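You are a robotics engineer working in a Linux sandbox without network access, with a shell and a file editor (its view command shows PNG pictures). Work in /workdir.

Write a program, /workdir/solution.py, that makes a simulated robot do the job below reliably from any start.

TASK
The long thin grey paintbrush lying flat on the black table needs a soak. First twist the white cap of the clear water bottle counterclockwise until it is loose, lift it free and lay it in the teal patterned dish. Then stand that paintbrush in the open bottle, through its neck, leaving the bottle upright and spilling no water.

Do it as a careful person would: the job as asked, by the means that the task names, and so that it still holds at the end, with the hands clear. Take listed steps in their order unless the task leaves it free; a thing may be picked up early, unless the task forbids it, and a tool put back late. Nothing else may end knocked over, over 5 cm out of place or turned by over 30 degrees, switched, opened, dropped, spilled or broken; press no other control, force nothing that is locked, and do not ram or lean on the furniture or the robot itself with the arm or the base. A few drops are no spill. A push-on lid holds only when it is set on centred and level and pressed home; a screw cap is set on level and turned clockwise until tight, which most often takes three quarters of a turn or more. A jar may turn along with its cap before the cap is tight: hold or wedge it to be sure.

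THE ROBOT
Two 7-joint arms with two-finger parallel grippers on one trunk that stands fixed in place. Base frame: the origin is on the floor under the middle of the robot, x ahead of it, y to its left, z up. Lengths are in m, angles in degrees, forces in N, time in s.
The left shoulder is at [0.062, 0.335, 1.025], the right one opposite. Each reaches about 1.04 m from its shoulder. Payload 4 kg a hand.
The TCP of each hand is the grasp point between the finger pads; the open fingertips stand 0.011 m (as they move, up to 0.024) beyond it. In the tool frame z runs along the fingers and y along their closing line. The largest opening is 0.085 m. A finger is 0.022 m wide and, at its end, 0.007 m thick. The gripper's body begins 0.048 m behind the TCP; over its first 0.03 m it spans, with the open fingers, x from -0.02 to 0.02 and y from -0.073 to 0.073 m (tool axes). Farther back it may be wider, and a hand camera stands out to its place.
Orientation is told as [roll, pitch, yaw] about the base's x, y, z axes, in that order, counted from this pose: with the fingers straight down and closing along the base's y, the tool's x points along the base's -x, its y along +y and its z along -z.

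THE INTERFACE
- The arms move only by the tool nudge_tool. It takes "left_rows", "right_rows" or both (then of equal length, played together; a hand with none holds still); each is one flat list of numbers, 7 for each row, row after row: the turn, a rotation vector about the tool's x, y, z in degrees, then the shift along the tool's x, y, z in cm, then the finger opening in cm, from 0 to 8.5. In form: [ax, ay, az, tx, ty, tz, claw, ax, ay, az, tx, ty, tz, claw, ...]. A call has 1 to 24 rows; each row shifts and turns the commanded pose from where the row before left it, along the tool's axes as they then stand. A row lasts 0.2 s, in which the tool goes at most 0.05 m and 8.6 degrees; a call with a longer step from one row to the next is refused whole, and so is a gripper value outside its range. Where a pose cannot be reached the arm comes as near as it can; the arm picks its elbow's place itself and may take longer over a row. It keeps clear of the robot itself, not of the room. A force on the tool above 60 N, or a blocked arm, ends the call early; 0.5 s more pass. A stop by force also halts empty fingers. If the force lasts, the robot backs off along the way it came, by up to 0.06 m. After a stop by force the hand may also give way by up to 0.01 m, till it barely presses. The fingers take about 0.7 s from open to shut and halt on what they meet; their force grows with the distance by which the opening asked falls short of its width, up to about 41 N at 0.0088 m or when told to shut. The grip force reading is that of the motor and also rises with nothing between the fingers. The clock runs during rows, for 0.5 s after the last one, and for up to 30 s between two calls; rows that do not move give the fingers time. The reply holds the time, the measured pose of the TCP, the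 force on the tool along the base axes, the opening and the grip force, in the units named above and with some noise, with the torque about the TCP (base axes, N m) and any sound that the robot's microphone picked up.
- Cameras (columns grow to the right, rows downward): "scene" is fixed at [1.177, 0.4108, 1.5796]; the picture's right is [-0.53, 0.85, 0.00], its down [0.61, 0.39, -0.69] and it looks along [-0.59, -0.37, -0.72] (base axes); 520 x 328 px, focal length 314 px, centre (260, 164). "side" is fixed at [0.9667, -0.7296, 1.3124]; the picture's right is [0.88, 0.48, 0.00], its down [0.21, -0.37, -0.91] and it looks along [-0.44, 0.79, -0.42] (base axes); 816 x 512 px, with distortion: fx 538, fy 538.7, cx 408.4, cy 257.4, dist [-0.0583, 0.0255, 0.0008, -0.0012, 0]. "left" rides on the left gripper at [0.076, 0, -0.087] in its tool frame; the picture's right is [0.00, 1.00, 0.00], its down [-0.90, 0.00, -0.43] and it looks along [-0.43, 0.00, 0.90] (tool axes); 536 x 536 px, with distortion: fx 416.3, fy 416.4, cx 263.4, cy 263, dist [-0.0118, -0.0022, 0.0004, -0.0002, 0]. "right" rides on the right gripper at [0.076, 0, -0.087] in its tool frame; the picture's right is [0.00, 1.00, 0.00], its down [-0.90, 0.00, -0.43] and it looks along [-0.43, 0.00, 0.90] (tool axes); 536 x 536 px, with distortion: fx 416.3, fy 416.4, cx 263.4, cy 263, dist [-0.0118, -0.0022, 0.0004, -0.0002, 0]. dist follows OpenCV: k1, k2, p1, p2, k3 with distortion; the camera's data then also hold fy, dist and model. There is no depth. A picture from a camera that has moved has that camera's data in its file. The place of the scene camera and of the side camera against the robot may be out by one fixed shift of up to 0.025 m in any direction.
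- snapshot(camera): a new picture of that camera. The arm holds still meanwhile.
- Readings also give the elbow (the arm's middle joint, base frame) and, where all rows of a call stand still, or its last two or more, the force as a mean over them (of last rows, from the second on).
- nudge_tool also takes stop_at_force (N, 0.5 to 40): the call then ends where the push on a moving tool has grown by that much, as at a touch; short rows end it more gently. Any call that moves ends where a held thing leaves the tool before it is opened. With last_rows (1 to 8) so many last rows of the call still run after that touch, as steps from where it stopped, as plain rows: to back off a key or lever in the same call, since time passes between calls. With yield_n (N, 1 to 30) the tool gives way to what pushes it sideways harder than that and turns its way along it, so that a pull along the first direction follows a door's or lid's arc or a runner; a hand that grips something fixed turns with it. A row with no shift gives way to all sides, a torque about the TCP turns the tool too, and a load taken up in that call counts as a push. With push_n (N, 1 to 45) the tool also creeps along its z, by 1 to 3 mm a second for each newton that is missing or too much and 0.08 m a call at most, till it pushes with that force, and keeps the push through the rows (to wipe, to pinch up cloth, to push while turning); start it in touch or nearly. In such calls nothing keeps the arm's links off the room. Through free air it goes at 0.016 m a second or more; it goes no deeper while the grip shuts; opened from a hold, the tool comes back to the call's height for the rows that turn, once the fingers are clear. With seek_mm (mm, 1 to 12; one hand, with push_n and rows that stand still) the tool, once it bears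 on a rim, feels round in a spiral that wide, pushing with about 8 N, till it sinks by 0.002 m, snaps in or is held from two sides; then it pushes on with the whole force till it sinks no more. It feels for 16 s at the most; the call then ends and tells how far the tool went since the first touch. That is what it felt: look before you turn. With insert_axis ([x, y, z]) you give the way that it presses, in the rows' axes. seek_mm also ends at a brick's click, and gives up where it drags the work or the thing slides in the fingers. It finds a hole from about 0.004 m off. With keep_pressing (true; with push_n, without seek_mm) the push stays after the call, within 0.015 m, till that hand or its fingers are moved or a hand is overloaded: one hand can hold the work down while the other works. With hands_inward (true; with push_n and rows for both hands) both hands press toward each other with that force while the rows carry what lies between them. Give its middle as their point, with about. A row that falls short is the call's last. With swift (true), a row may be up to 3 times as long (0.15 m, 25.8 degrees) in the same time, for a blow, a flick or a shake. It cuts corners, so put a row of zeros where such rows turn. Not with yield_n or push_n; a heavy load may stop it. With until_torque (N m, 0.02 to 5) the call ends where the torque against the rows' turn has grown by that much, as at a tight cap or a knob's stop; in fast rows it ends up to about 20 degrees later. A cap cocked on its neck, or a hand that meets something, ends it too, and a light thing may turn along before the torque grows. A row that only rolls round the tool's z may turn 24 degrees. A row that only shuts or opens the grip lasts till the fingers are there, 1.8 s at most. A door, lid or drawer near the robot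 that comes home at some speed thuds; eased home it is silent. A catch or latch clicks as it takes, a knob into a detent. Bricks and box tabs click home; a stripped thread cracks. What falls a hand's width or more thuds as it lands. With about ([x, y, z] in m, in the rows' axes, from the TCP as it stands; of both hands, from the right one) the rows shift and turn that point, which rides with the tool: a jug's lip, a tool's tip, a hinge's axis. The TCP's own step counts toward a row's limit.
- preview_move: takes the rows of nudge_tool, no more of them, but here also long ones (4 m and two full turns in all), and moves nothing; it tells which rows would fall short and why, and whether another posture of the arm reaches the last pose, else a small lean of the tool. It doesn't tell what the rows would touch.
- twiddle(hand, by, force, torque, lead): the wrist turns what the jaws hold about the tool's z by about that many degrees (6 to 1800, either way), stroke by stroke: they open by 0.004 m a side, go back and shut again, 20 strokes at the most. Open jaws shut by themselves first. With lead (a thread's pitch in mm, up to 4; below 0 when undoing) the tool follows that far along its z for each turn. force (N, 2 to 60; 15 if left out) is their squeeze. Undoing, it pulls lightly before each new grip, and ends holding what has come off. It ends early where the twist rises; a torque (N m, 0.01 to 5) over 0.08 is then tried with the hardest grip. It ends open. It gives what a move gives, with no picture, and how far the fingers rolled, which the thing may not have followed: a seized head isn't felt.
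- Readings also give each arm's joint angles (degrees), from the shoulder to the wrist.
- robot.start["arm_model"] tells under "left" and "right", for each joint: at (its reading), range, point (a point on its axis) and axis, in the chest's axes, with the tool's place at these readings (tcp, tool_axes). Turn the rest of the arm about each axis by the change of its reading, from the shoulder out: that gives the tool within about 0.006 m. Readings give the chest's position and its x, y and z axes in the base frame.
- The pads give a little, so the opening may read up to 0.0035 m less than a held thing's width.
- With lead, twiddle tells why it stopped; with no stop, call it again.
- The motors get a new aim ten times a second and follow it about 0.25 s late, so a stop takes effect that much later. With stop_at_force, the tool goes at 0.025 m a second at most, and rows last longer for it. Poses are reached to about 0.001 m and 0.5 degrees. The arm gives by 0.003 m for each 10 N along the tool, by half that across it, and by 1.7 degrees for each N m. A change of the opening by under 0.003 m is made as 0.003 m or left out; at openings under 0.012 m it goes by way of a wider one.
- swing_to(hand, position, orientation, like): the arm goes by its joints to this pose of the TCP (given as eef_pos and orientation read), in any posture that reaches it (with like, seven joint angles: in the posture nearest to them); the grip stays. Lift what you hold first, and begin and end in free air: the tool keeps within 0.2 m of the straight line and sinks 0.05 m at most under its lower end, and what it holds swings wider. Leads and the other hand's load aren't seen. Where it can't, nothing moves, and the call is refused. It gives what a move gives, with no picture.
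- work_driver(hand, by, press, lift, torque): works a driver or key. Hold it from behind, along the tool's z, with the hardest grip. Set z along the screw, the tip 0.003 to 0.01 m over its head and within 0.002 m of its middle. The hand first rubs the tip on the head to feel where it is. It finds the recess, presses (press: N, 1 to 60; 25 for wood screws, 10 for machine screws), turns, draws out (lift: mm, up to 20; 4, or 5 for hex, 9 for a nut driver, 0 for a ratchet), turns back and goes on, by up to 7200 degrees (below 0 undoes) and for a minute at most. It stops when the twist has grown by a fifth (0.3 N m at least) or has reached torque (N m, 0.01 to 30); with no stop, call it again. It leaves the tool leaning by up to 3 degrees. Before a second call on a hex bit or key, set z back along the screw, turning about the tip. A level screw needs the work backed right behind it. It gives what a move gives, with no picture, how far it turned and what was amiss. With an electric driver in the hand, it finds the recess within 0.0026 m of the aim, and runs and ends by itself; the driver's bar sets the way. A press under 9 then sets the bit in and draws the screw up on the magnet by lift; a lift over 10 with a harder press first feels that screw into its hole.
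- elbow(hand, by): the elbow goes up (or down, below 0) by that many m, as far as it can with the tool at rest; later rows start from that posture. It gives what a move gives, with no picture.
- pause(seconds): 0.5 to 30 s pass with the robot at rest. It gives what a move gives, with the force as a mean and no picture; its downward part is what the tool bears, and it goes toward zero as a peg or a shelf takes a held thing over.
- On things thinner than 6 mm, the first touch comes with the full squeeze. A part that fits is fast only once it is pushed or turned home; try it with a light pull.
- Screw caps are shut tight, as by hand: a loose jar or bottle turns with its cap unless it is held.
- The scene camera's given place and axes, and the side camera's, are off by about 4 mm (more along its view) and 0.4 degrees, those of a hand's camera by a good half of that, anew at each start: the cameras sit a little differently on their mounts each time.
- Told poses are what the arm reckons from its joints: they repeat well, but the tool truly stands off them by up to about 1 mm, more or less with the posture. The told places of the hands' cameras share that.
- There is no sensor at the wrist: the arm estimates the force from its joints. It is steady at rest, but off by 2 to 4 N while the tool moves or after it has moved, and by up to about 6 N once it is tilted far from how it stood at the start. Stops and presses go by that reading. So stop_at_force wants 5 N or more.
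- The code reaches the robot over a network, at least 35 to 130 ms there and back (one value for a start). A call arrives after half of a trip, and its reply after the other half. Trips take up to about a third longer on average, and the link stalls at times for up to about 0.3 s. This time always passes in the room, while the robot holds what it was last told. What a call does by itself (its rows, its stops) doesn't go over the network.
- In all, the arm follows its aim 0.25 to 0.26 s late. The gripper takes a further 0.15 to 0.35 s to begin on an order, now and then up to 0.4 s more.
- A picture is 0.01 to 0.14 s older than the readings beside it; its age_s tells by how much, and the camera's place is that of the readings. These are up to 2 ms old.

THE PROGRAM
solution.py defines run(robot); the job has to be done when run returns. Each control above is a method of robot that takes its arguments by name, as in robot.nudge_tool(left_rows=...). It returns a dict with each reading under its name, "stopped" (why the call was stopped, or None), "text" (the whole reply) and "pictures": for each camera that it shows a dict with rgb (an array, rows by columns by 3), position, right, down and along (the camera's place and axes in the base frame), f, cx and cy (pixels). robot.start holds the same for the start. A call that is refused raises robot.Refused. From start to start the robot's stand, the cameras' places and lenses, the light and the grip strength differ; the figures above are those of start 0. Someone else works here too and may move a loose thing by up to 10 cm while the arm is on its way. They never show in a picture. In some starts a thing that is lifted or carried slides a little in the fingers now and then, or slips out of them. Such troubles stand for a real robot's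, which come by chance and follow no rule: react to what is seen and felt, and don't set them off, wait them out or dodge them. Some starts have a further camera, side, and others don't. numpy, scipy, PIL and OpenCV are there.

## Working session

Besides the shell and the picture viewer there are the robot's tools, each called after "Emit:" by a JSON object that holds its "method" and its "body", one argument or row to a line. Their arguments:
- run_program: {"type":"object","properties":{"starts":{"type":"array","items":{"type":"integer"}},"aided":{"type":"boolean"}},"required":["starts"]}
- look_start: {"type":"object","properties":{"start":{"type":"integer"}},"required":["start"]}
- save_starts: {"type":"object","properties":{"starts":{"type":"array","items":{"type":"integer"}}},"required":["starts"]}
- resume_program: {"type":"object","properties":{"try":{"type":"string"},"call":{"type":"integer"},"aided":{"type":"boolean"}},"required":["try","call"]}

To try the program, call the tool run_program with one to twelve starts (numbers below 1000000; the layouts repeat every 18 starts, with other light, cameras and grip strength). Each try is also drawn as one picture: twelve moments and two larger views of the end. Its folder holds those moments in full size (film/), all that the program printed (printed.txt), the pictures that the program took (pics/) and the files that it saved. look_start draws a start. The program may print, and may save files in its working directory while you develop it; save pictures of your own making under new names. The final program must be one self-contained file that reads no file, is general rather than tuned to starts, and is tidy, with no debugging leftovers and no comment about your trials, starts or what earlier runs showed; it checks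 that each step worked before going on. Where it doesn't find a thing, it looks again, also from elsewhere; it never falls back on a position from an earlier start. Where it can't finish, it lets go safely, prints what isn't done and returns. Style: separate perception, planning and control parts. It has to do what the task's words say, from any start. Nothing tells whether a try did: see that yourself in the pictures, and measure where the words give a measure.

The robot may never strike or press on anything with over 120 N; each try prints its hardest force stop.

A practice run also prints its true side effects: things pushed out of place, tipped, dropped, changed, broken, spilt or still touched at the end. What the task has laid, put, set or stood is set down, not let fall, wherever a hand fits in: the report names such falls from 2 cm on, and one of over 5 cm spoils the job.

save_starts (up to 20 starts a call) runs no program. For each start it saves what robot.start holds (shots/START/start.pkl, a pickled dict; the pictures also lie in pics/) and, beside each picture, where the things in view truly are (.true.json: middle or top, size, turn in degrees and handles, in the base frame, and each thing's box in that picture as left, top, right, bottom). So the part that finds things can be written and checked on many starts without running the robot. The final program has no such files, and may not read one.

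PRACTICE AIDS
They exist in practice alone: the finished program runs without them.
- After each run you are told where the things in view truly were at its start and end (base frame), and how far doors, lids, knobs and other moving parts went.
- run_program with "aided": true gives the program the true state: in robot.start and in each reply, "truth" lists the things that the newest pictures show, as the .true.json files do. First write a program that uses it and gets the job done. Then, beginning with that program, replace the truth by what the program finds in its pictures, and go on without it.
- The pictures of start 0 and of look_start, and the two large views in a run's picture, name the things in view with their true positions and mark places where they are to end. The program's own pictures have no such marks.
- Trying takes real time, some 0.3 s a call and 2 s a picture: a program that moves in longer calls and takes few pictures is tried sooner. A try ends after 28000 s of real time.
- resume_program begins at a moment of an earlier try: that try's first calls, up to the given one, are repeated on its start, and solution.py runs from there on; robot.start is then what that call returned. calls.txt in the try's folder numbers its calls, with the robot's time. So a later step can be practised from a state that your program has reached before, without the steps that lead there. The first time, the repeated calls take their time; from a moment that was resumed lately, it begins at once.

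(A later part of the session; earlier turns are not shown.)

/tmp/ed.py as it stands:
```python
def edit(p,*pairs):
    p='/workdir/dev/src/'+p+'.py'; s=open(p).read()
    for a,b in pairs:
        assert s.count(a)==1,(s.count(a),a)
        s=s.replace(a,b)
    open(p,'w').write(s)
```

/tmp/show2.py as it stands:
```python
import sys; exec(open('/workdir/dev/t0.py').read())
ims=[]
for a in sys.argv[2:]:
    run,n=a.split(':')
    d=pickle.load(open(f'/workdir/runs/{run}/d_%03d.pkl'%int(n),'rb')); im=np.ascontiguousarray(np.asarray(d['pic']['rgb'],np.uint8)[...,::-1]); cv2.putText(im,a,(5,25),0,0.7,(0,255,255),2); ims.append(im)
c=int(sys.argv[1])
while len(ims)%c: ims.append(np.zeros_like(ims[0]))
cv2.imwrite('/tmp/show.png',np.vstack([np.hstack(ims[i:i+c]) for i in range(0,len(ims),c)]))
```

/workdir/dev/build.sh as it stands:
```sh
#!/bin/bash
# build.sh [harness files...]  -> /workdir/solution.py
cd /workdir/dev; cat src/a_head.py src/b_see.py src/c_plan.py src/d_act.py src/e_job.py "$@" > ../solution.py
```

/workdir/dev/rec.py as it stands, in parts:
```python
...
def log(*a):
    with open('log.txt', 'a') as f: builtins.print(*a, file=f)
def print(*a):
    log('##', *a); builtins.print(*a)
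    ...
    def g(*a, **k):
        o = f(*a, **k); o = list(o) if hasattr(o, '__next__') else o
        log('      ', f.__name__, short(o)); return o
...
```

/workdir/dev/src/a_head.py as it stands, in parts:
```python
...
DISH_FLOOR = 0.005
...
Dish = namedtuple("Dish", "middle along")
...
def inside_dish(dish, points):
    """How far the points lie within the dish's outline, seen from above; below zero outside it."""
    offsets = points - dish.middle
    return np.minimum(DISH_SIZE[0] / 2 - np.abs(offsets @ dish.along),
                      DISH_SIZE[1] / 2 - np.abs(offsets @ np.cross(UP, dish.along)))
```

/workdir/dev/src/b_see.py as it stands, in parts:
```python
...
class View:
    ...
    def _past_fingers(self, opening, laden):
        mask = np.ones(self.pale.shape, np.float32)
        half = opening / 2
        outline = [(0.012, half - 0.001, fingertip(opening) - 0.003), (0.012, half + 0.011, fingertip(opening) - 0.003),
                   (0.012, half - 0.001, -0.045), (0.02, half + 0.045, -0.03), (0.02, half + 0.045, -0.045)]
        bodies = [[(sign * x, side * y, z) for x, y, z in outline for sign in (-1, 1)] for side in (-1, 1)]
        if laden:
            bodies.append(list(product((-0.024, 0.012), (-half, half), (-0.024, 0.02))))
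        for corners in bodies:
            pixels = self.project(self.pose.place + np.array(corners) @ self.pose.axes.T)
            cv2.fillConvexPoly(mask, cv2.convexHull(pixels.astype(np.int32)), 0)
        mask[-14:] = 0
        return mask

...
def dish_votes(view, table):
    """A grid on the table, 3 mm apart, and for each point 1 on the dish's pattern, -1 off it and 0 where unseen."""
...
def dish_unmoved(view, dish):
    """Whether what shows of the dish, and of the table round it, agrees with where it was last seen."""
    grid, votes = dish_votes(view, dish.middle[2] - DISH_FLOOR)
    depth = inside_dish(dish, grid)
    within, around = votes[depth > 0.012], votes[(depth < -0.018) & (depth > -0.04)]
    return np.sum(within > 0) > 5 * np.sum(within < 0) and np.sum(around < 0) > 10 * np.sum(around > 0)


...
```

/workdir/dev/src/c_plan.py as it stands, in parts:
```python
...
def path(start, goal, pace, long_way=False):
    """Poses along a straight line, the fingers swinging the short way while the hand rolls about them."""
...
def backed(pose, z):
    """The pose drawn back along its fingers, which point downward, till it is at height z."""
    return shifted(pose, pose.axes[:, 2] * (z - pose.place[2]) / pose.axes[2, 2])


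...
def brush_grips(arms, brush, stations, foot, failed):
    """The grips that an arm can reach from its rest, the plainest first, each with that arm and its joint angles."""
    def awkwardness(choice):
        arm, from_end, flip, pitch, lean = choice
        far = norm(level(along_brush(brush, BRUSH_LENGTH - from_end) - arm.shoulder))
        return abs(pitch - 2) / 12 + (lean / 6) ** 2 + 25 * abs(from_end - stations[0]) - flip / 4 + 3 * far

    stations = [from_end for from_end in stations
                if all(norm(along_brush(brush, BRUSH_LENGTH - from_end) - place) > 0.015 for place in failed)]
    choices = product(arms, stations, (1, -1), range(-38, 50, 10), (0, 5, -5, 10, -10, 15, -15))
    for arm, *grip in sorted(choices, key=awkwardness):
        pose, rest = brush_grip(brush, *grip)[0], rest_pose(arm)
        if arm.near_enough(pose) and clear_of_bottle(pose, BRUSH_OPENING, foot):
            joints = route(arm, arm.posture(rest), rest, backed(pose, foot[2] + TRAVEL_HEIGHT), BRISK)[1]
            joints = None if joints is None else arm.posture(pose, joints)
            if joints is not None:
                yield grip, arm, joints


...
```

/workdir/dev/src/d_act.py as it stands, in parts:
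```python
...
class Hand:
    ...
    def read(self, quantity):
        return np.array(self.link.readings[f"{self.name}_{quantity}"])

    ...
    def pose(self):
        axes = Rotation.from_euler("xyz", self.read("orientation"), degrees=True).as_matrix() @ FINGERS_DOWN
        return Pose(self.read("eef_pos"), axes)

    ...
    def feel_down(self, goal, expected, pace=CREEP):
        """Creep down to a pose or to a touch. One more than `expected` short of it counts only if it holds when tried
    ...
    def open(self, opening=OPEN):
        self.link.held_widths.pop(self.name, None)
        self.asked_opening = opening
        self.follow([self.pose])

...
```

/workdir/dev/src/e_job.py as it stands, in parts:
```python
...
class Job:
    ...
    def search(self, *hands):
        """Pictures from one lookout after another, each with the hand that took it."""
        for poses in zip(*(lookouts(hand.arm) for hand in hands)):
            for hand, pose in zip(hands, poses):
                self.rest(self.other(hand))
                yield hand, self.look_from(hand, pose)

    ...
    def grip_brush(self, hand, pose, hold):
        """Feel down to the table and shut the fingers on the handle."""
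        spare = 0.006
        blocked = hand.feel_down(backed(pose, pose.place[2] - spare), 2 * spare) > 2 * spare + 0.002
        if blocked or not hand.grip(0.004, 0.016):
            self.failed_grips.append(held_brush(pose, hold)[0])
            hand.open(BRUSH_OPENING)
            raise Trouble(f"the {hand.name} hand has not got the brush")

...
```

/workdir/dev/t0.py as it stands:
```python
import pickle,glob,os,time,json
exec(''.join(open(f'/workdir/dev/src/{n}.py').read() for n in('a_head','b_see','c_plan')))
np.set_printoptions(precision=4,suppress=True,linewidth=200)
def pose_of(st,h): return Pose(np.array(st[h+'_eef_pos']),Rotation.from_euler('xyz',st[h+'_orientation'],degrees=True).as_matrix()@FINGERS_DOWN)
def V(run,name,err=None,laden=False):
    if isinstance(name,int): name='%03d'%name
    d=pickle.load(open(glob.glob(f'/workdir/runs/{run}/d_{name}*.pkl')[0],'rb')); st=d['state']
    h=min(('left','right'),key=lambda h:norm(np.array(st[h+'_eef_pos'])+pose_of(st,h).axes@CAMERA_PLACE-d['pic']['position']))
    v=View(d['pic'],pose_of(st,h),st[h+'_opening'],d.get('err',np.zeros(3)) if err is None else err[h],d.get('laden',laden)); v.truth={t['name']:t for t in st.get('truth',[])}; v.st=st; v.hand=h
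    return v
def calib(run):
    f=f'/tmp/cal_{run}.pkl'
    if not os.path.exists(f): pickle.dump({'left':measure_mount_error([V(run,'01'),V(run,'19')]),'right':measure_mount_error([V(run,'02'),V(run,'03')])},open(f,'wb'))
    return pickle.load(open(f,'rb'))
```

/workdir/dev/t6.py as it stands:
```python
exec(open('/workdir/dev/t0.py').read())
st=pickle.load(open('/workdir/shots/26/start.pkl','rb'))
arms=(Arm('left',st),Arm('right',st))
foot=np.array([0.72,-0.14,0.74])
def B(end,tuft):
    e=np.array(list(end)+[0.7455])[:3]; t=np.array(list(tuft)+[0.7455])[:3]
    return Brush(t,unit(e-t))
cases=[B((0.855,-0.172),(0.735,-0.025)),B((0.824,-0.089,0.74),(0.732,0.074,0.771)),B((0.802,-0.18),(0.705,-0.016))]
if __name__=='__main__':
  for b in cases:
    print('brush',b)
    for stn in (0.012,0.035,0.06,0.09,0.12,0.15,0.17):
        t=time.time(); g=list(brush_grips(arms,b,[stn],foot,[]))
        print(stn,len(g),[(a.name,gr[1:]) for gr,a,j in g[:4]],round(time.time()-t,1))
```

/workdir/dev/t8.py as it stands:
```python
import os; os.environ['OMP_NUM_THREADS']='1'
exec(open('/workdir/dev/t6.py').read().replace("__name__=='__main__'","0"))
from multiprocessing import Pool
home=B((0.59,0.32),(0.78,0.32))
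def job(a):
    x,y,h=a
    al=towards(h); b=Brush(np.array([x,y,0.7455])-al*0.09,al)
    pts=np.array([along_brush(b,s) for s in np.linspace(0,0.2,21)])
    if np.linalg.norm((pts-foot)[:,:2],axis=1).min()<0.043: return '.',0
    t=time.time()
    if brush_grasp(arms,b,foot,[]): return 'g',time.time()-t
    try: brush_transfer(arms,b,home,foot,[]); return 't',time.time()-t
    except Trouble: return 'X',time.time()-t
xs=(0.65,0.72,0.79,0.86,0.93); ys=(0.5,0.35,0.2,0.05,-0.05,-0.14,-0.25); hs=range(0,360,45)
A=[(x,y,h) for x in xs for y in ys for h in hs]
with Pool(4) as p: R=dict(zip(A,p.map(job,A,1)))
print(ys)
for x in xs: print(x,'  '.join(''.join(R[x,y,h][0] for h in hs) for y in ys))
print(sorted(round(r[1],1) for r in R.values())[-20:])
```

```bash
cd /workdir/runs; grep -B7 -A6 "refused" 031_start40/log.txt | cut -c1-230; for s in 38 43; do echo == $s; awk '/SHIFT dish/{p=1} p{print; n++} n>44{exit}' 031_start$s/log.txt | cut -c1-130 | grep -v nudge; done
```

```text
       tuft_in_neck True
145 280 insert_brush nudge r 15 [0.7598, -0.1572, 0.9533] 0.0088 F [0.9, 3.6, 1.0] T [-0.38, 0.22, -0.06] q [ -27   58  -55   74   10   33 -127] Lz 0.9851 
146 281 insert_brush nudge r 1 [0.7594, -0.157, 0.9542] 0.0405 F [1.3, 4.2, 0.3] T [-0.34, 0.19, -0.11] q [ -27   57  -55   74   10   33 -127] Lz 0.9851 
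147 283 insert_brush nudge r 6 [0.7599, -0.1576, 1.0136] 0.0405 F [1.6, 2.7, 0.7] T [-0.19, 0.18, -0.07] q [ -27   54  -57   69   10   40 -130] Lz 0.9851 
148 285 let_go nudge r 1 [0.7599, -0.1573, 1.0134] 0.0853 F [1.6, 2.6, 1.1] T [-0.22, 0.2, -0.07] q [ -27   54  -57   69   10   40 -130] Lz 0.9851 
149 290 let_go>rest>travel nudge r 20 [0.6121, -0.3539, 1.156] 0.0853 F [1.9, 1.0, -1.2] T [-0.1, 0.15, -0.18] q [-51  31 -83  79  45  69 -29] Lz 0.985 
150 290 let_go swing r 0 [0.6121, -0.3539, 1.156] 0.0853 F [1.9, 1.0, -1.2] T [-0.1, 0.15, -0.18] q [-51  31 -83  79  45  69 -29] Lz 0.985 
## Trouble: a move was refused (it found no way there; nothing moved).
151 290 let_go nudge l 1 [0.7673, -0.0364, 0.9851] 0.0853 F [-0.9, -0.9, -4.1] T [-0.2, -0.01, 0.41] q [  -5   97 -121   32   45   70   75] Lz 0.9851 
152 294 let_go>rest>travel nudge l 15 [0.6111, 0.3548, 1.1543] 0.0853 F [0.3, -0.6, -1.2] T [0.16, -0.12, 0.15] q [-52  29 -81  80  42  67 -28] Lz 1.1543 
153 298 let_go swing l 0 [0.6123, 0.3552, 1.1551] 0.0853 F [0.0, 1.1, -0.9] T [-0.02, -0.29, 0.02] q [-3 12  1 81 -3 58  5] Lz 1.1551 
154 302 brush_is_in_bottle>look_from>travel nudge r 13 [0.7344, -0.2388, 0.9887] 0.0853 F [2.0, 2.7, 3.2] T [-0.49, 0.34, 0.03] q [ -43  102 -114   68   45   57   62] Lz 1.1547 
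   pic 34 right brush_is_in_bottle>look_from
       find_ring [ 0.7691 -0.1443  0.9122]
== 38
## SHIFT dish [-0.02   0.002  0.   ]
   pic 17 right carry_cap_to_dish>carry_cap_to_dish
       dish_unmoved False
   pic 18 right carry_cap_to_dish>carry_cap_to_dish>locate_dish>search>look_from
       find_dish ([ 0.7109 -0.3617  0.7463] [ 0.9703 -0.2419  0.    ])
   pic 19 right carry_cap_to_dish>carry_cap_to_dish
       dish_unmoved False
   pic 20 right carry_cap_to_dish>carry_cap_to_dish>locate_dish>search>look_from
       find_dish ([ 0.7115 -0.3646  0.7463] [ 0.9703 -0.2419  0.    ])
   pic 21 right carry_cap_to_dish>carry_cap_to_dish
       dish_unmoved False
   pic 22 right carry_cap_to_dish>carry_cap_to_dish>locate_dish>search>look_from
       find_dish ([ 0.7114 -0.3644  0.7463] [ 0.9703 -0.2419  0.    ])
## Trouble: the dish does not stay in one place.
   pic 23 right locate_bottle>locate_bottle>open_neck_near>look_from
       find_ring [ 0.7199 -0.1387  0.9113]
   pic 24 right locate_dish>search>look_from
       find_dish ([ 0.7035 -0.3595  0.7463] [ 0.9703 -0.2419  0.    ])
   pic 25 right pick_up_cap>locate_loose_cap>search>look_from
       loose_caps (([ 0.7297 -0.2316  0.7663] 108.3819))
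   pic 26 right pick_up_cap>locate_loose_cap>look_from
== 43
## SHIFT dish [0.092 0.013 0.   ]
   pic 18 right carry_cap_to_dish>carry_cap_to_dish
       dish_unmoved False
   pic 19 right carry_cap_to_dish>carry_cap_to_dish>locate_dish>search>look_from
       find_dish ([ 0.7642 -0.3691  0.7449] [ 0.9703 -0.2419  0.    ])
   pic 20 right carry_cap_to_dish>carry_cap_to_dish
       dish_unmoved False
   pic 21 right carry_cap_to_dish>carry_cap_to_dish>locate_dish>search>look_from
       find_dish ([ 0.7652 -0.3686  0.7449] [ 0.9703 -0.2419  0.    ])
   pic 22 right carry_cap_to_dish>carry_cap_to_dish
       dish_unmoved False
   pic 23 right carry_cap_to_dish>carry_cap_to_dish>locate_dish>search>look_from
       find_dish ([ 0.7648 -0.3673  0.7449] [ 0.9511 -0.309   0.    ])
## Trouble: the dish does not stay in one place.
   pic 24 right locate_bottle>locate_bottle>open_neck_near>look_from
       find_ring [ 0.7711 -0.1404  0.9099]
   pic 25 right locate_dish>search>look_from
       find_dish ([ 0.7602 -0.3673  0.7449] [ 0.9511 -0.309   0.    ])
   pic 26 right pick_up_cap>locate_loose_cap>search>look_from
       loose_caps (([ 0.7879 -0.2329  0.7649] -171.0771))
   pic 27 right pick_up_cap>locate_loose_cap>look_from
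```

```bash
cd /workdir; python3 /tmp/show2.py 3 031_start38:18 031_start38:19 031_start43:20 031_start44:22 031_start44:23 031_start44:24; grep -c "dish_unmoved False" runs/0[01]*/log.txt | grep -v ":0"; grep -h "find_dish" runs/013*/log.txt runs/019*/log.txt | awk 'NR%2==1' | cut -c1-70 | head -30
```

```text
       find_dish ([ 0.7028 -0.3578  0.7446] [ 0.9703 -0.2419  0.    ])
       find_dish ([ 0.7561 -0.3689  0.7445] [ 0.9511 -0.309   0.    ])
       find_dish ([ 0.7081 -0.3628  0.7442] [ 0.9703 -0.2419  0.    ])
       find_dish ([ 0.7105 -0.3601  0.7444] [ 0.9703 -0.2419  0.    ])
       find_dish ([ 0.7516 -0.3155  0.7435] [ 0.9703 -0.2419  0.    ])
       find_dish ([ 0.7567 -0.3625  0.7426] [ 0.9703 -0.2419  0.    ])
       find_dish ([ 0.7059 -0.3599  0.7432] [ 0.9703 -0.2419  0.    ])
       find_dish ([ 0.7557 -0.3132  0.7443] [ 0.9703 -0.2419  0.    ])
       find_dish ([ 0.7557 -0.3635  0.744 ] [ 0.9703 -0.2419  0.    ])
       find_dish ([ 0.7031 -0.3613  0.7434] [ 0.9703 -0.2419  0.    ])
       find_dish ([ 0.7572 -0.3152  0.7455] [ 0.9703 -0.2419  0.    ])
       find_dish ([ 0.7534 -0.3593  0.7434] [ 0.9703 -0.2419  0.    ])
       find_dish ([ 0.7032 -0.3603  0.7433] [ 0.9703 -0.2419  0.    ])
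       find_dish ([ 0.7534 -0.3146  0.7442] [ 0.9703 -0.2419  0.    ])
       find_dish ([ 0.7568 -0.3668  0.7432] [ 0.9511 -0.309   0.    ])
       find_dish ([ 0.7051 -0.3617  0.7429] [ 0.9703 -0.2419  0.    ])
       find_dish ([ 0.7508 -0.3139  0.7453] [ 0.9703 -0.2419  0.    ])
       find_dish ([ 0.7542 -0.362   0.746 ] [ 0.9703 -0.2419  0.    ])
       find_dish ([ 0.7055 -0.3616  0.7449] [ 0.9703 -0.2419  0.    ])
       find_dish ([ 0.752  -0.3612  0.7408] [ 0.9703 -0.2419  0.    ])
       find_dish ([ 0.7054 -0.3605  0.7455] [ 0.9703 -0.2419  0.    ])
       find_dish ([ 0.7003 -0.3638  0.746 ] [ 0.9703 -0.2419  0.    ])
       find_dish ([ 0.7523 -0.3184  0.7433] [ 0.9703 -0.2419  0.    ])
```

View /tmp/show.png

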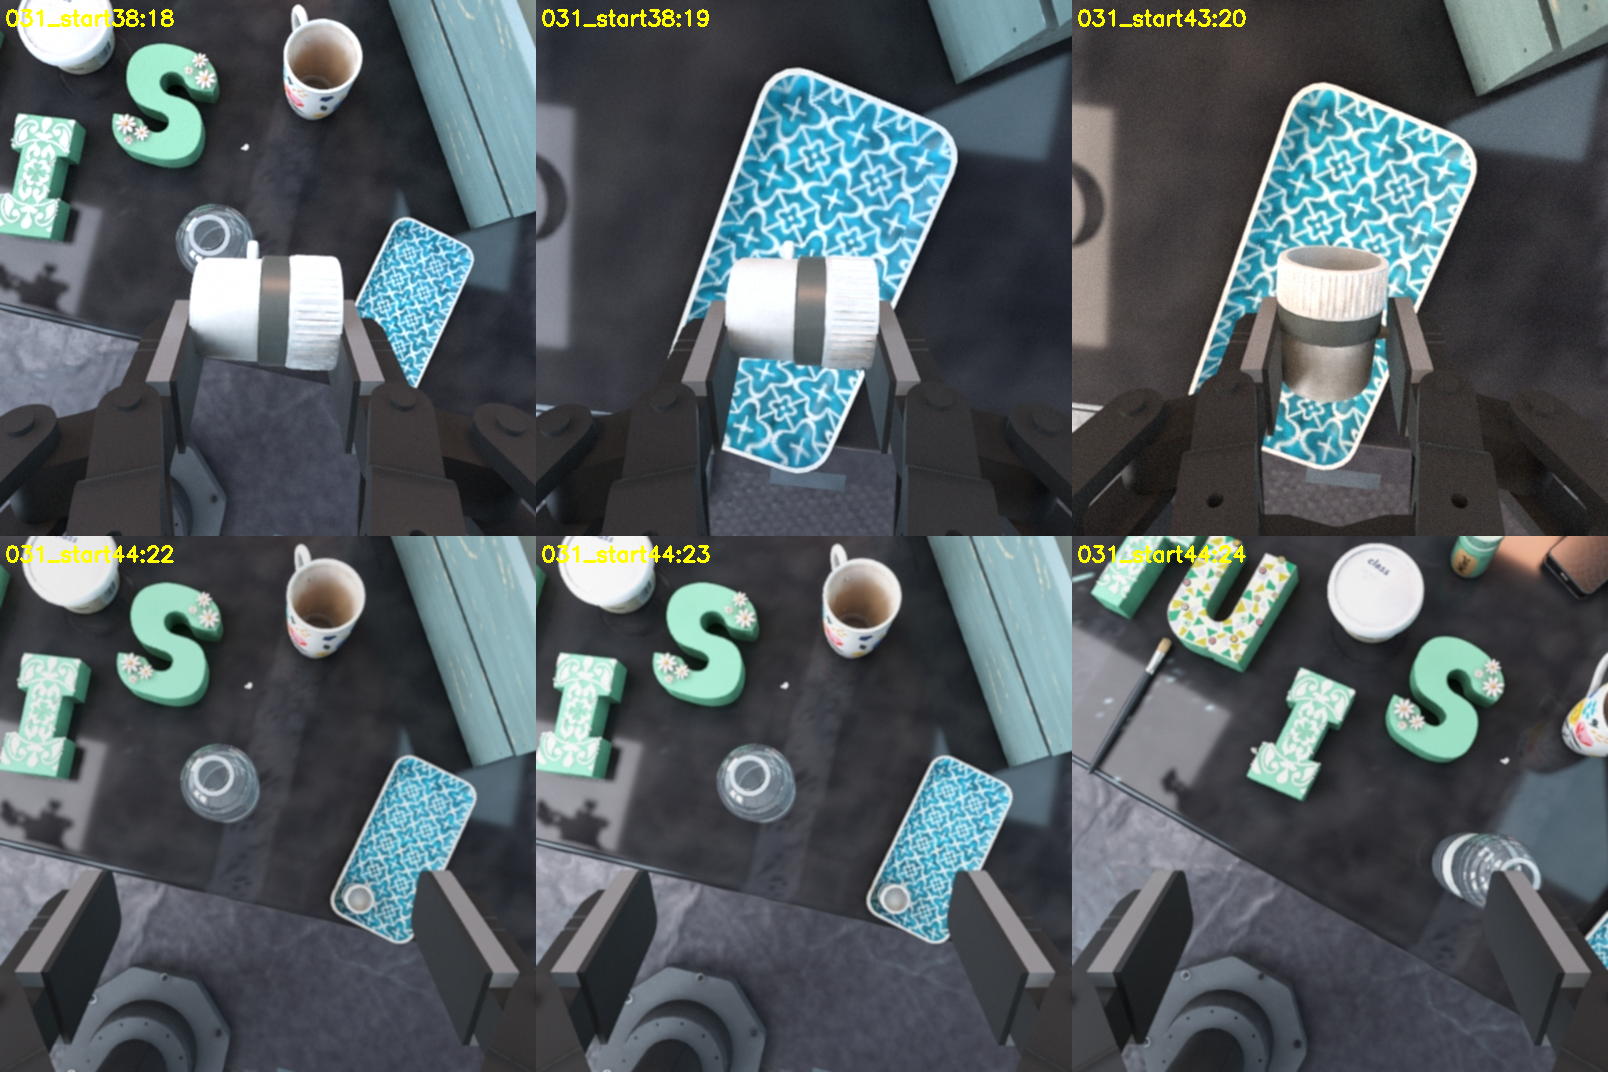

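```bash
cd /workdir/dev; python3 - <<'EOF'
exec(open('/tmp/ed.py').read())
edit('b_see',('product((-0.024, 0.012), (-half, half), (-0.024, 0.02))','product((-0.024, 0.02), (-half, half), (-0.024, 0.036))'))
edit('c_plan',('(0, 5, -5, 10, -10, 15, -15)','(0, 5, -5, 10, -10)'))
EOF
cat > t10.py <<'EOF'
exec(open('/workdir/dev/t0.py').read())
import re,sys
def counts(view,dish):
    grid, votes = dish_votes(view, dish.middle[2] - DISH_FLOOR)
    depth = inside_dish(dish, grid)
    within, around = votes[depth > 0.012], votes[(depth < -0.018) & (depth > -0.04)]
    return [int(x) for x in (np.sum(within > 0), np.sum(within < 0), np.sum(around < 0) , np.sum(around > 0))]
for d in sorted(glob.glob('/workdir/runs/0[1-3]*')):
    if not os.path.exists(d+'/log.txt'): continue
    run=os.path.basename(d); dish=None; out=[]
    for l in open(d+'/log.txt'):
        m=re.search(r'find_dish \(\[(.*?)\] \[(.*?)\]',l)
        if m: dish=Dish(*(np.array([float(x) for x in g.split()]) for g in m.groups()))
        m=re.search(r'pic (\d+) right (carry_cap_to_dish>)?carry_cap_to_dish$',l)
        if m:
            v=V(run,int(m[1])); out.append((bool(dish_unmoved(v,dish)),counts(v,dish),''.join(str(int(dish_unmoved(v,dish._replace(middle=dish.middle+s)))) for s in ([.03,0,0],[-.03,0,0],[0,.025,0],[0,-.025,0],[.08,0,0],[-.08,0,0]))))
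    if out: print(run,out)
EOF
python3 t10.py | cut -c1-250; python3 t8.py; grep -n "pic\|spot_caps\|cap_near" /workdir/runs/013_start13/log.txt | head -24 | cut -c1-170
```

```text
013_start14 [(True, [340, 0, 960, 0], '100100'), (True, [473, 0, 883, 0], '100000')]
013_start15 [(True, [369, 0, 984, 0], '001000'), (True, [509, 0, 922, 2], '101000')]
013_start16 [(True, [377, 0, 987, 0], '000000'), (True, [470, 0, 904, 0], '100000')]
013_start17 [(True, [340, 0, 957, 0], '000100'), (True, [491, 0, 873, 0], '100000')]
013_start18 [(True, [354, 0, 975, 0], '101000'), (True, [462, 0, 789, 0], '100000')]
013_start19 [(True, [349, 0, 974, 0], '100000'), (True, [483, 0, 855, 0], '100000')]
013_start20 [(True, [362, 0, 974, 0], '100100'), (True, [478, 0, 891, 0], '100000')]
013_start21 [(True, [354, 0, 964, 0], '101000'), (True, [464, 1, 791, 0], '100000')]
013_start22 [(True, [347, 0, 947, 0], '000000'), (True, [471, 0, 832, 0], '100000')]
013_start23 [(True, [343, 0, 968, 0], '100000'), (True, [512, 6, 889, 0], '100000')]
013_start24 [(True, [360, 0, 960, 0], '001000'), (True, [504, 0, 831, 0], '100000')]
019_start25 [(True, [341, 0, 960, 0], '100100'), (True, [486, 0, 845, 12], '100000')]
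019_start26 [(True, [339, 0, 964, 0], '100000'), (True, [485, 0, 863, 0], '100000')]
019_start27 [(True, [339, 0, 982, 0], '100000'), (True, [488, 3, 811, 0], '100000')]
019_start28 [(True, [349, 0, 968, 0], '001000'), (True, [473, 0, 830, 0], '101000')]
019_start29 [(True, [374, 0, 974, 0], '100100'), (True, [495, 0, 909, 0], '100000')]
019_start30 [(True, [357, 0, 982, 0], '100000'), (True, [489, 0, 851, 0], '100000')]
019_start31 [(True, [350, 0, 968, 0], '100000'), (True, [475, 0, 888, 0], '100000')]
019_start32 [(True, [351, 0, 948, 0], '100100'), (True, [489, 0, 854, 1], '100000')]
019_start33 [(True, [340, 0, 985, 0], '100000'), (True, [494, 0, 865, 1], '100000')]
019_start34 [(True, [354, 0, 963, 0], '100100'), (True, [491, 0, 888, 0], '100000')]
019_start35 [(True, [354, 0, 958, 0], '100000'), (True, [486, 0, 861, 0], '100000')]
019_start36 [(True, [348, 0, 967, 0], '101000'), (True, [476, 1, 826, 0], '100000')]
021_start1004 [(True, [362, 0, 975, 0], '100100'), (True, [485, 0, 911, 0], '100000')]
031_start38 [(True, [839, 0, 1018, 0], '100000'), (True, [668, 1, 1071, 0], '100000'), (True, [649, 0, 1088, 0], '000000'), (True, [654, 0, 1081, 0], '100000'), (True, [590, 0, 463, 0], '100000')]
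031_start39 [(True, [662, 0, 927, 0], '101000'), (True, [754, 0, 1161, 0], '110000'), (True, [622, 0, 552, 0], '100000')]
031_start40 [(True, [1088, 0, 968, 0], '100000'), (True, [657, 0, 1109, 0], '010000'), (True, [594, 0, 481, 0], '100000')]
031_start43 [(True, [96, 1, 672, 0], '011100'), (True, [689, 0, 1136, 0], '010000'), (True, [693, 0, 1124, 0], '010000'), (True, [686, 0, 1152, 0], '101000'), (True, [626, 0, 554, 0], '100000')]
031_start45 [(True, [137, 0, 748, 0], '001101'), (True, [666, 0, 1106, 0], '010000'), (True, [600, 0, 480, 0], '100000')]
031_start46 [(True, [888, 0, 1052, 0], '100000'), (True, [685, 0, 1087, 0], '010000'), (True, [597, 0, 470, 0], '100000')]
031_start47 [(True, [289, 0, 954, 1], '100100'), (True, [651, 0, 1114, 0], '110000'), (True, [616, 8, 579, 0], '100000')]
(0.5, 0.35, 0.2, 0.05, -0.05, -0.14, -0.25)
0.65 gggggggg  gggggggg  gggggggg  gggggggg  ggg.ggt.  .tgg.ggt  g.ggg.gg
0.72 gggggggg  gggggggg  gggggggg  gggggggg  gg.ggg.t  ........  gt.ggg.g
0.79 gggggggg  gggggggg  gggggggg  gggggggg  g.ggg.tg  .XgX.XgX  ggt.ggg.
0.86 ggXgggXg  ggXgggXg  ggXgggXg  ttXgggXt  tXXggXXt  .gXg.gXt  ggXXggXg
0.93 ttXgggXX  ttXgggXt  ttXgggXt  tXXggtXt  ttXgggXt  XtXgXgXX  ttXXggXX
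[3.5, 3.5, 3.6, 3.8, 3.8, 4.2, 4.3, 4.9, 4.9, 5.0, 5.8, 6.4, 6.7, 8.0, 9.0, 10.5, 11.1, 15.4, 18.4, 25.6]
1:   pic 1 left 
3:   pic 2 left 
5:   pic 3 right 
7:   pic 4 right 
10:   pic 5 right locate_bottle>search>look_from
11:       spot_caps ([ 0.9912 -0.2176  0.8771] [ 0.6518 -0.0841  1.0932])
13:   pic 6 right locate_bottle>cap_from_above>look_from
14:       cap_near None
16:   pic 7 right locate_bottle>search>look_from
17:       spot_caps ([ 0.9255 -0.0067  0.9957] [0.8105 0.2622 0.9565] [ 0.7269 -0.0687  1.0697])
19:   pic 8 right locate_bottle>cap_from_above>look_from
20:       cap_near None
22:   pic 9 right locate_bottle>cap_from_above>look_from
23:       cap_near None
25:   pic 10 right locate_bottle>search>look_from
26:       spot_caps ([ 0.6612 -0.3113  1.0466])
28:   pic 11 right locate_bottle>cap_from_above>look_from
29:       cap_near None
31:   pic 12 right locate_bottle>search>look_from
32:       spot_caps ([ 0.8472 -0.4977  0.9763] [ 1.0871 -0.2097  0.8778] [ 0.8315 -0.4765  0.9613])
34:   pic 13 right locate_bottle>cap_from_above>look_from
35:       cap_near None
37:   pic 14 right locate_bottle>cap_from_above>look_from
38:       cap_near None
```

```bash
cd /workdir/dev; python3 - <<'EOF'
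exec(open('/tmp/ed.py').read())
edit('c_plan',('(0, 5, -5, 10, -10)','(0, 5, -5, 10, -10, 15, -15)'))
edit('e_job',('''        """Feel down to the table and shut the fingers on the handle."""
        spare = 0.006
        blocked = hand.feel_down(backed(pose, pose.place[2] - spare), 2 * spare) > 2 * spare + 0.002
''','''        """Feel down to the table and shut the fingers on the handle. A leaning hand gets lower once it is nearly shut."""
        spare = 0.006
        lowest = backed(pose, pose.place[2] - spare)
        blocked = hand.feel_down(lowest, 2 * spare) > 2 * spare + 0.002
        if not blocked and abs(pose.axes[2, 1]) > 0.05:
            hand.open(0.015)
            hand.feel_down(lowest, spare)
'''))
EOF
python3 /tmp/show2.py 3 013_start13:5 013_start13:6 013_start13:7 013_start13:9 013_start13:12 013_start13:10
```

```text
(no output)
```

View /tmp/show.png

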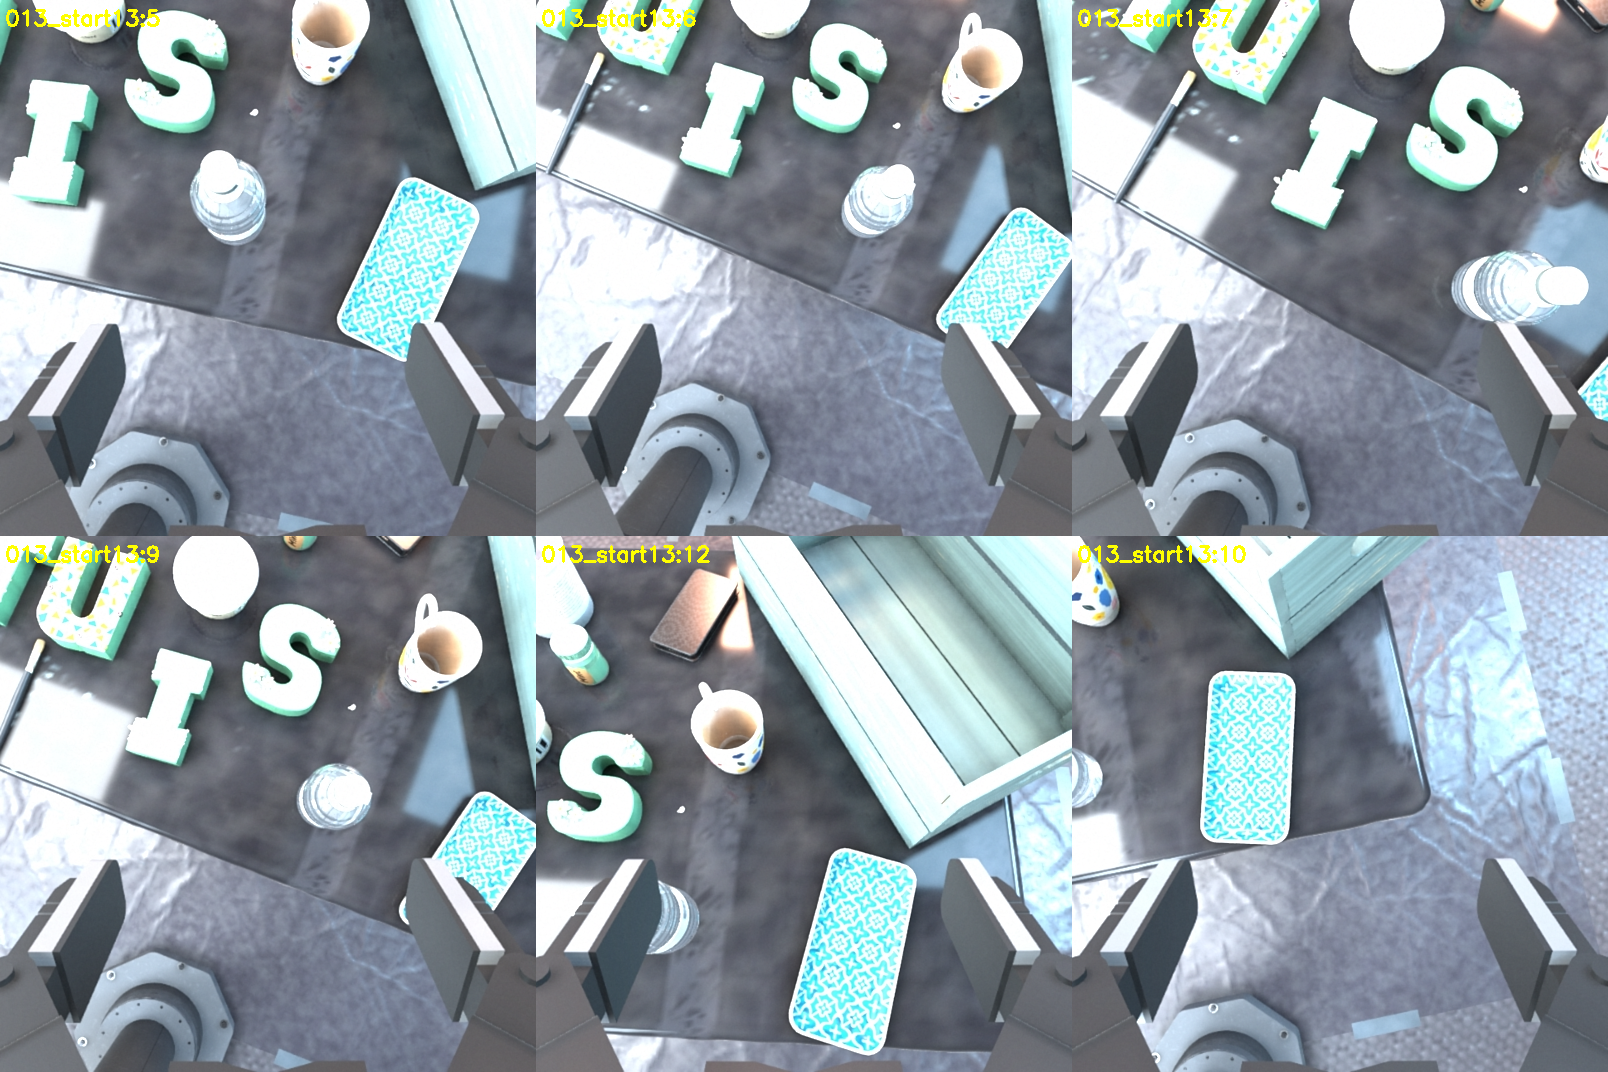

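```bash
cd /workdir/dev; ./build.sh rec.py
```

```text
(no output)
```

Emit:
{"method": "run_program", "body": {
  "starts": [117,89,103,110,95,51,73,111,48,82,99,86]
}}

```text
start 117: the program ran to its end; ended at 227 s after 113 calls; force stops 0; side effects: none; picture: runs/032_start117/film.png
truly, at the start (base frame, m): water bottle middle [0.77, -0.09, 0.832], turned -90.0 degrees; grey paintbrush middle [0.74, 0.37, 0.746], turned 0.0 degrees; bottle cap middle [0.77, -0.092, 0.934], turned -90.0 degrees
truly, at the end (base frame, m): water bottle middle [0.772, -0.09, 0.832], turned -89.0 degrees; grey paintbrush middle [0.772, -0.088, 0.844], turned 114.0 degrees; bottle cap middle [0.746, -0.315, 0.764], turned -119.0 degrees; patterned dish middle [0.753, -0.314, 0.75], turned 166.0 degrees
Done: the cap lies in the dish and the brush stands in the bottle.

start 89: the program ran to its end; ended at 224 s after 110 calls; force stops 0; side effects: none; picture: runs/032_start89/film.png
truly, at the start (base frame, m): water bottle middle [0.72, -0.14, 0.832], turned -90.0 degrees; grey paintbrush middle [0.69, 0.32, 0.746], turned 0.0 degrees
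truly, at the end (base frame, m): water bottle middle [0.722, -0.14, 0.832], turned -91.0 degrees; grey paintbrush middle [0.723, -0.138, 0.844], turned 116.0 degrees; bottle cap middle [0.703, -0.361, 0.764], turned -113.0 degrees; patterned dish middle [0.702, -0.364, 0.75], turned 166.0 degrees
Done: the cap lies in the dish and the brush stands in the bottle.

start 103: the program ran to its end; ended at 255 s after 127 calls; force stops 0; side effects: none; picture: runs/032_start103/film.png
truly, at the start (base frame, m): water bottle middle [0.77, -0.14, 0.832], turned -90.0 degrees; grey paintbrush middle [0.74, 0.32, 0.746], turned 0.0 degrees; bottle cap middle [0.77, -0.142, 0.934], turned -90.0 degrees
truly, at the end (base frame, m): water bottle middle [0.771, -0.141, 0.832], turned -90.0 degrees; grey paintbrush middle [0.769, -0.143, 0.844], turned 113.0 degrees; bottle cap middle [0.754, -0.368, 0.764], turned -112.0 degrees; patterned dish middle [0.753, -0.364, 0.75], turned 166.0 degrees
Trouble: a move was refused (it found no way there; nothing moved).
Done: the cap lies in the dish and the brush stands in the bottle.

start 110: the program ran to its end; ended at 232 s after 111 calls; force stops 0; side effects: none; picture: runs/032_start110/film.png
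truly, at the start (base frame, m): water bottle middle [0.72, -0.14, 0.832], turned -90.0 degrees; grey paintbrush middle [0.69, 0.32, 0.746], turned 0.0 degrees; bottle cap middle [0.72, -0.142, 0.934], turned -90.0 degrees
truly, at the end (base frame, m): water bottle middle [0.72, -0.141, 0.832], turned -91.0 degrees; grey paintbrush middle [0.723, -0.143, 0.844], turned 120.0 degrees; bottle cap middle [0.703, -0.362, 0.764], turned -114.0 degrees; patterned dish middle [0.702, -0.364, 0.75], turned 166.0 degrees
Done: the cap lies in the dish and the brush stands in the bottle.

start 95: the program ran to its end; ended at 235 s after 123 calls; force stops 0; side effects: none; picture: runs/032_start95/film.png
truly, at the start (base frame, m): water bottle middle [0.72, -0.14, 0.832], turned -90.0 degrees; grey paintbrush middle [0.69, 0.32, 0.746], turned 0.0 degrees
truly, at the end (base frame, m): water bottle middle [0.722, -0.139, 0.832], turned -90.0 degrees; grey paintbrush middle [0.724, -0.141, 0.844], turned 119.0 degrees; bottle cap middle [0.702, -0.361, 0.764], turned -110.0 degrees; patterned dish middle [0.702, -0.364, 0.75], turned 166.0 degrees
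Done: the cap lies in the dish and the brush stands in the bottle.

start 51: the program ran to its end; ended at 227 s after 113 calls; force stops 0; side effects: none; picture: runs/032_start51/film.png
truly, at the start (base frame, m): water bottle middle [0.77, -0.14, 0.832], turned -90.0 degrees; grey paintbrush middle [0.74, 0.32, 0.746], turned 0.0 degrees
truly, at the end (base frame, m): water bottle middle [0.771, -0.14, 0.832], turned -90.0 degrees; grey paintbrush middle [0.773, -0.143, 0.844], turned 122.0 degrees; bottle cap middle [0.756, -0.367, 0.764], turned -108.0 degrees; patterned dish middle [0.752, -0.364, 0.75], turned 166.0 degrees
Done: the cap lies in the dish and the brush stands in the bottle.

start 73: the program ran to its end; ended at 235 s after 113 calls; force stops 0; side effects: none; picture: runs/032_start73/film.png
truly, at the start (base frame, m): water bottle middle [0.77, -0.14, 0.832], turned -90.0 degrees; grey paintbrush middle [0.74, 0.32, 0.746], turned 0.0 degrees; bottle cap middle [0.77, -0.142, 0.934], turned -90.0 degrees
truly, at the end (base frame, m): water bottle middle [0.77, -0.141, 0.832], turned -90.0 degrees; grey paintbrush middle [0.769, -0.142, 0.844], turned 70.0 degrees; bottle cap middle [0.75, -0.367, 0.764], turned -112.0 degrees; patterned dish middle [0.753, -0.364, 0.75], turned 166.0 degrees
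Done: the cap lies in the dish and the brush stands in the bottle.

start 111: the program ran to its end; ended at 250 s after 123 calls; force stops 0; side effects: none; picture: runs/032_start111/film.png
truly, at the start (base frame, m): water bottle middle [0.77, -0.09, 0.832], turned -90.0 degrees; grey paintbrush middle [0.74, 0.37, 0.746], turned 0.0 degrees; bottle cap middle [0.77, -0.092, 0.934], turned -90.0 degrees
truly, at the end (base frame, m): water bottle middle [0.771, -0.091, 0.832], turned -89.0 degrees; grey paintbrush middle [0.769, -0.093, 0.844], turned -45.0 degrees; bottle cap middle [0.753, -0.314, 0.764], turned -109.0 degrees; patterned dish middle [0.752, -0.314, 0.75], turned 166.0 degrees
Done: the cap lies in the dish and the brush stands in the bottle.

start 48: the program ran to its end; ended at 324 s after 169 calls; force stops 0; side effects: none; picture: runs/032_start48/film.png
truly, at the start (base frame, m): water bottle middle [0.77, -0.09, 0.832], turned -90.0 degrees; grey paintbrush middle [0.74, 0.37, 0.746], turned 0.0 degrees; bottle cap middle [0.77, -0.092, 0.934], turned -90.0 degrees
truly, at the end (base frame, m): water bottle middle [0.77, -0.091, 0.832], turned -88.0 degrees; grey paintbrush middle [0.772, -0.091, 0.844], turned 102.0 degrees; bottle cap middle [0.749, -0.32, 0.764], turned -112.0 degrees; patterned dish middle [0.752, -0.314, 0.75], turned 166.0 degrees
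Trouble: the left hand has not got the brush.
Done: the cap lies in the dish and the brush stands in the bottle.

start 82: the program ran to its end; ended at 351 s after 211 calls; force stops 0; side effects: none; picture: runs/032_start82/film.png
truly, at the start (base frame, m): water bottle middle [0.77, -0.14, 0.832], turned -90.0 degrees; grey paintbrush middle [0.74, 0.32, 0.746], turned 0.0 degrees; bottle cap middle [0.77, -0.142, 0.934], turned -90.0 degrees
truly, at the end (base frame, m): water bottle middle [0.77, -0.141, 0.832], turned -90.0 degrees; grey paintbrush middle [0.768, -0.143, 0.844], turned 117.0 degrees; bottle cap middle [0.764, -0.363, 0.764], turned -49.0 degrees; patterned dish middle [0.753, -0.364, 0.75], turned 166.0 degrees
Trouble: the bottle is not to be found.
Trouble: the bottle is not to be found.
Trouble: the bottle is not to be found.
Trouble: the cap is not in the dish.
Done: the cap lies in the dish and the brush stands in the bottle.

start 99: the program ran to its end; ended at 241 s after 124 calls; force stops 0; side effects: none; picture: runs/032_start99/film.png
truly, at the start (base frame, m): water bottle middle [0.77, -0.09, 0.832], turned -90.0 degrees; grey paintbrush middle [0.74, 0.37, 0.746], turned 0.0 degrees; bottle cap middle [0.77, -0.092, 0.934], turned -90.0 degrees
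truly, at the end (base frame, m): water bottle middle [0.77, -0.091, 0.832], turned -89.0 degrees; grey paintbrush middle [0.773, -0.092, 0.844], turned 121.0 degrees; bottle cap middle [0.75, -0.319, 0.764], turned -114.0 degrees; patterned dish middle [0.752, -0.314, 0.75], turned 166.0 degrees
Done: the cap lies in the dish and the brush stands in the bottle.

start 86: the program ran to its end; ended at 250 s after 134 calls; force stops 0; side effects: none; picture: runs/032_start86/film.png
truly, at the start (base frame, m): water bottle middle [0.72, -0.14, 0.832], turned -90.0 degrees; grey paintbrush middle [0.69, 0.32, 0.746], turned 0.0 degrees; bottle cap middle [0.72, -0.142, 0.934], turned -90.0 degrees
truly, at the end (base frame, m): water bottle middle [0.722, -0.141, 0.832], turned -91.0 degrees; grey paintbrush middle [0.724, -0.143, 0.844], turned 120.0 degrees; bottle cap middle [0.699, -0.359, 0.764], turned -111.0 degrees; patterned dish middle [0.702, -0.364, 0.75], turned 166.0 degrees
Done: the cap lies in the dish and the brush stands in the bottle.
```

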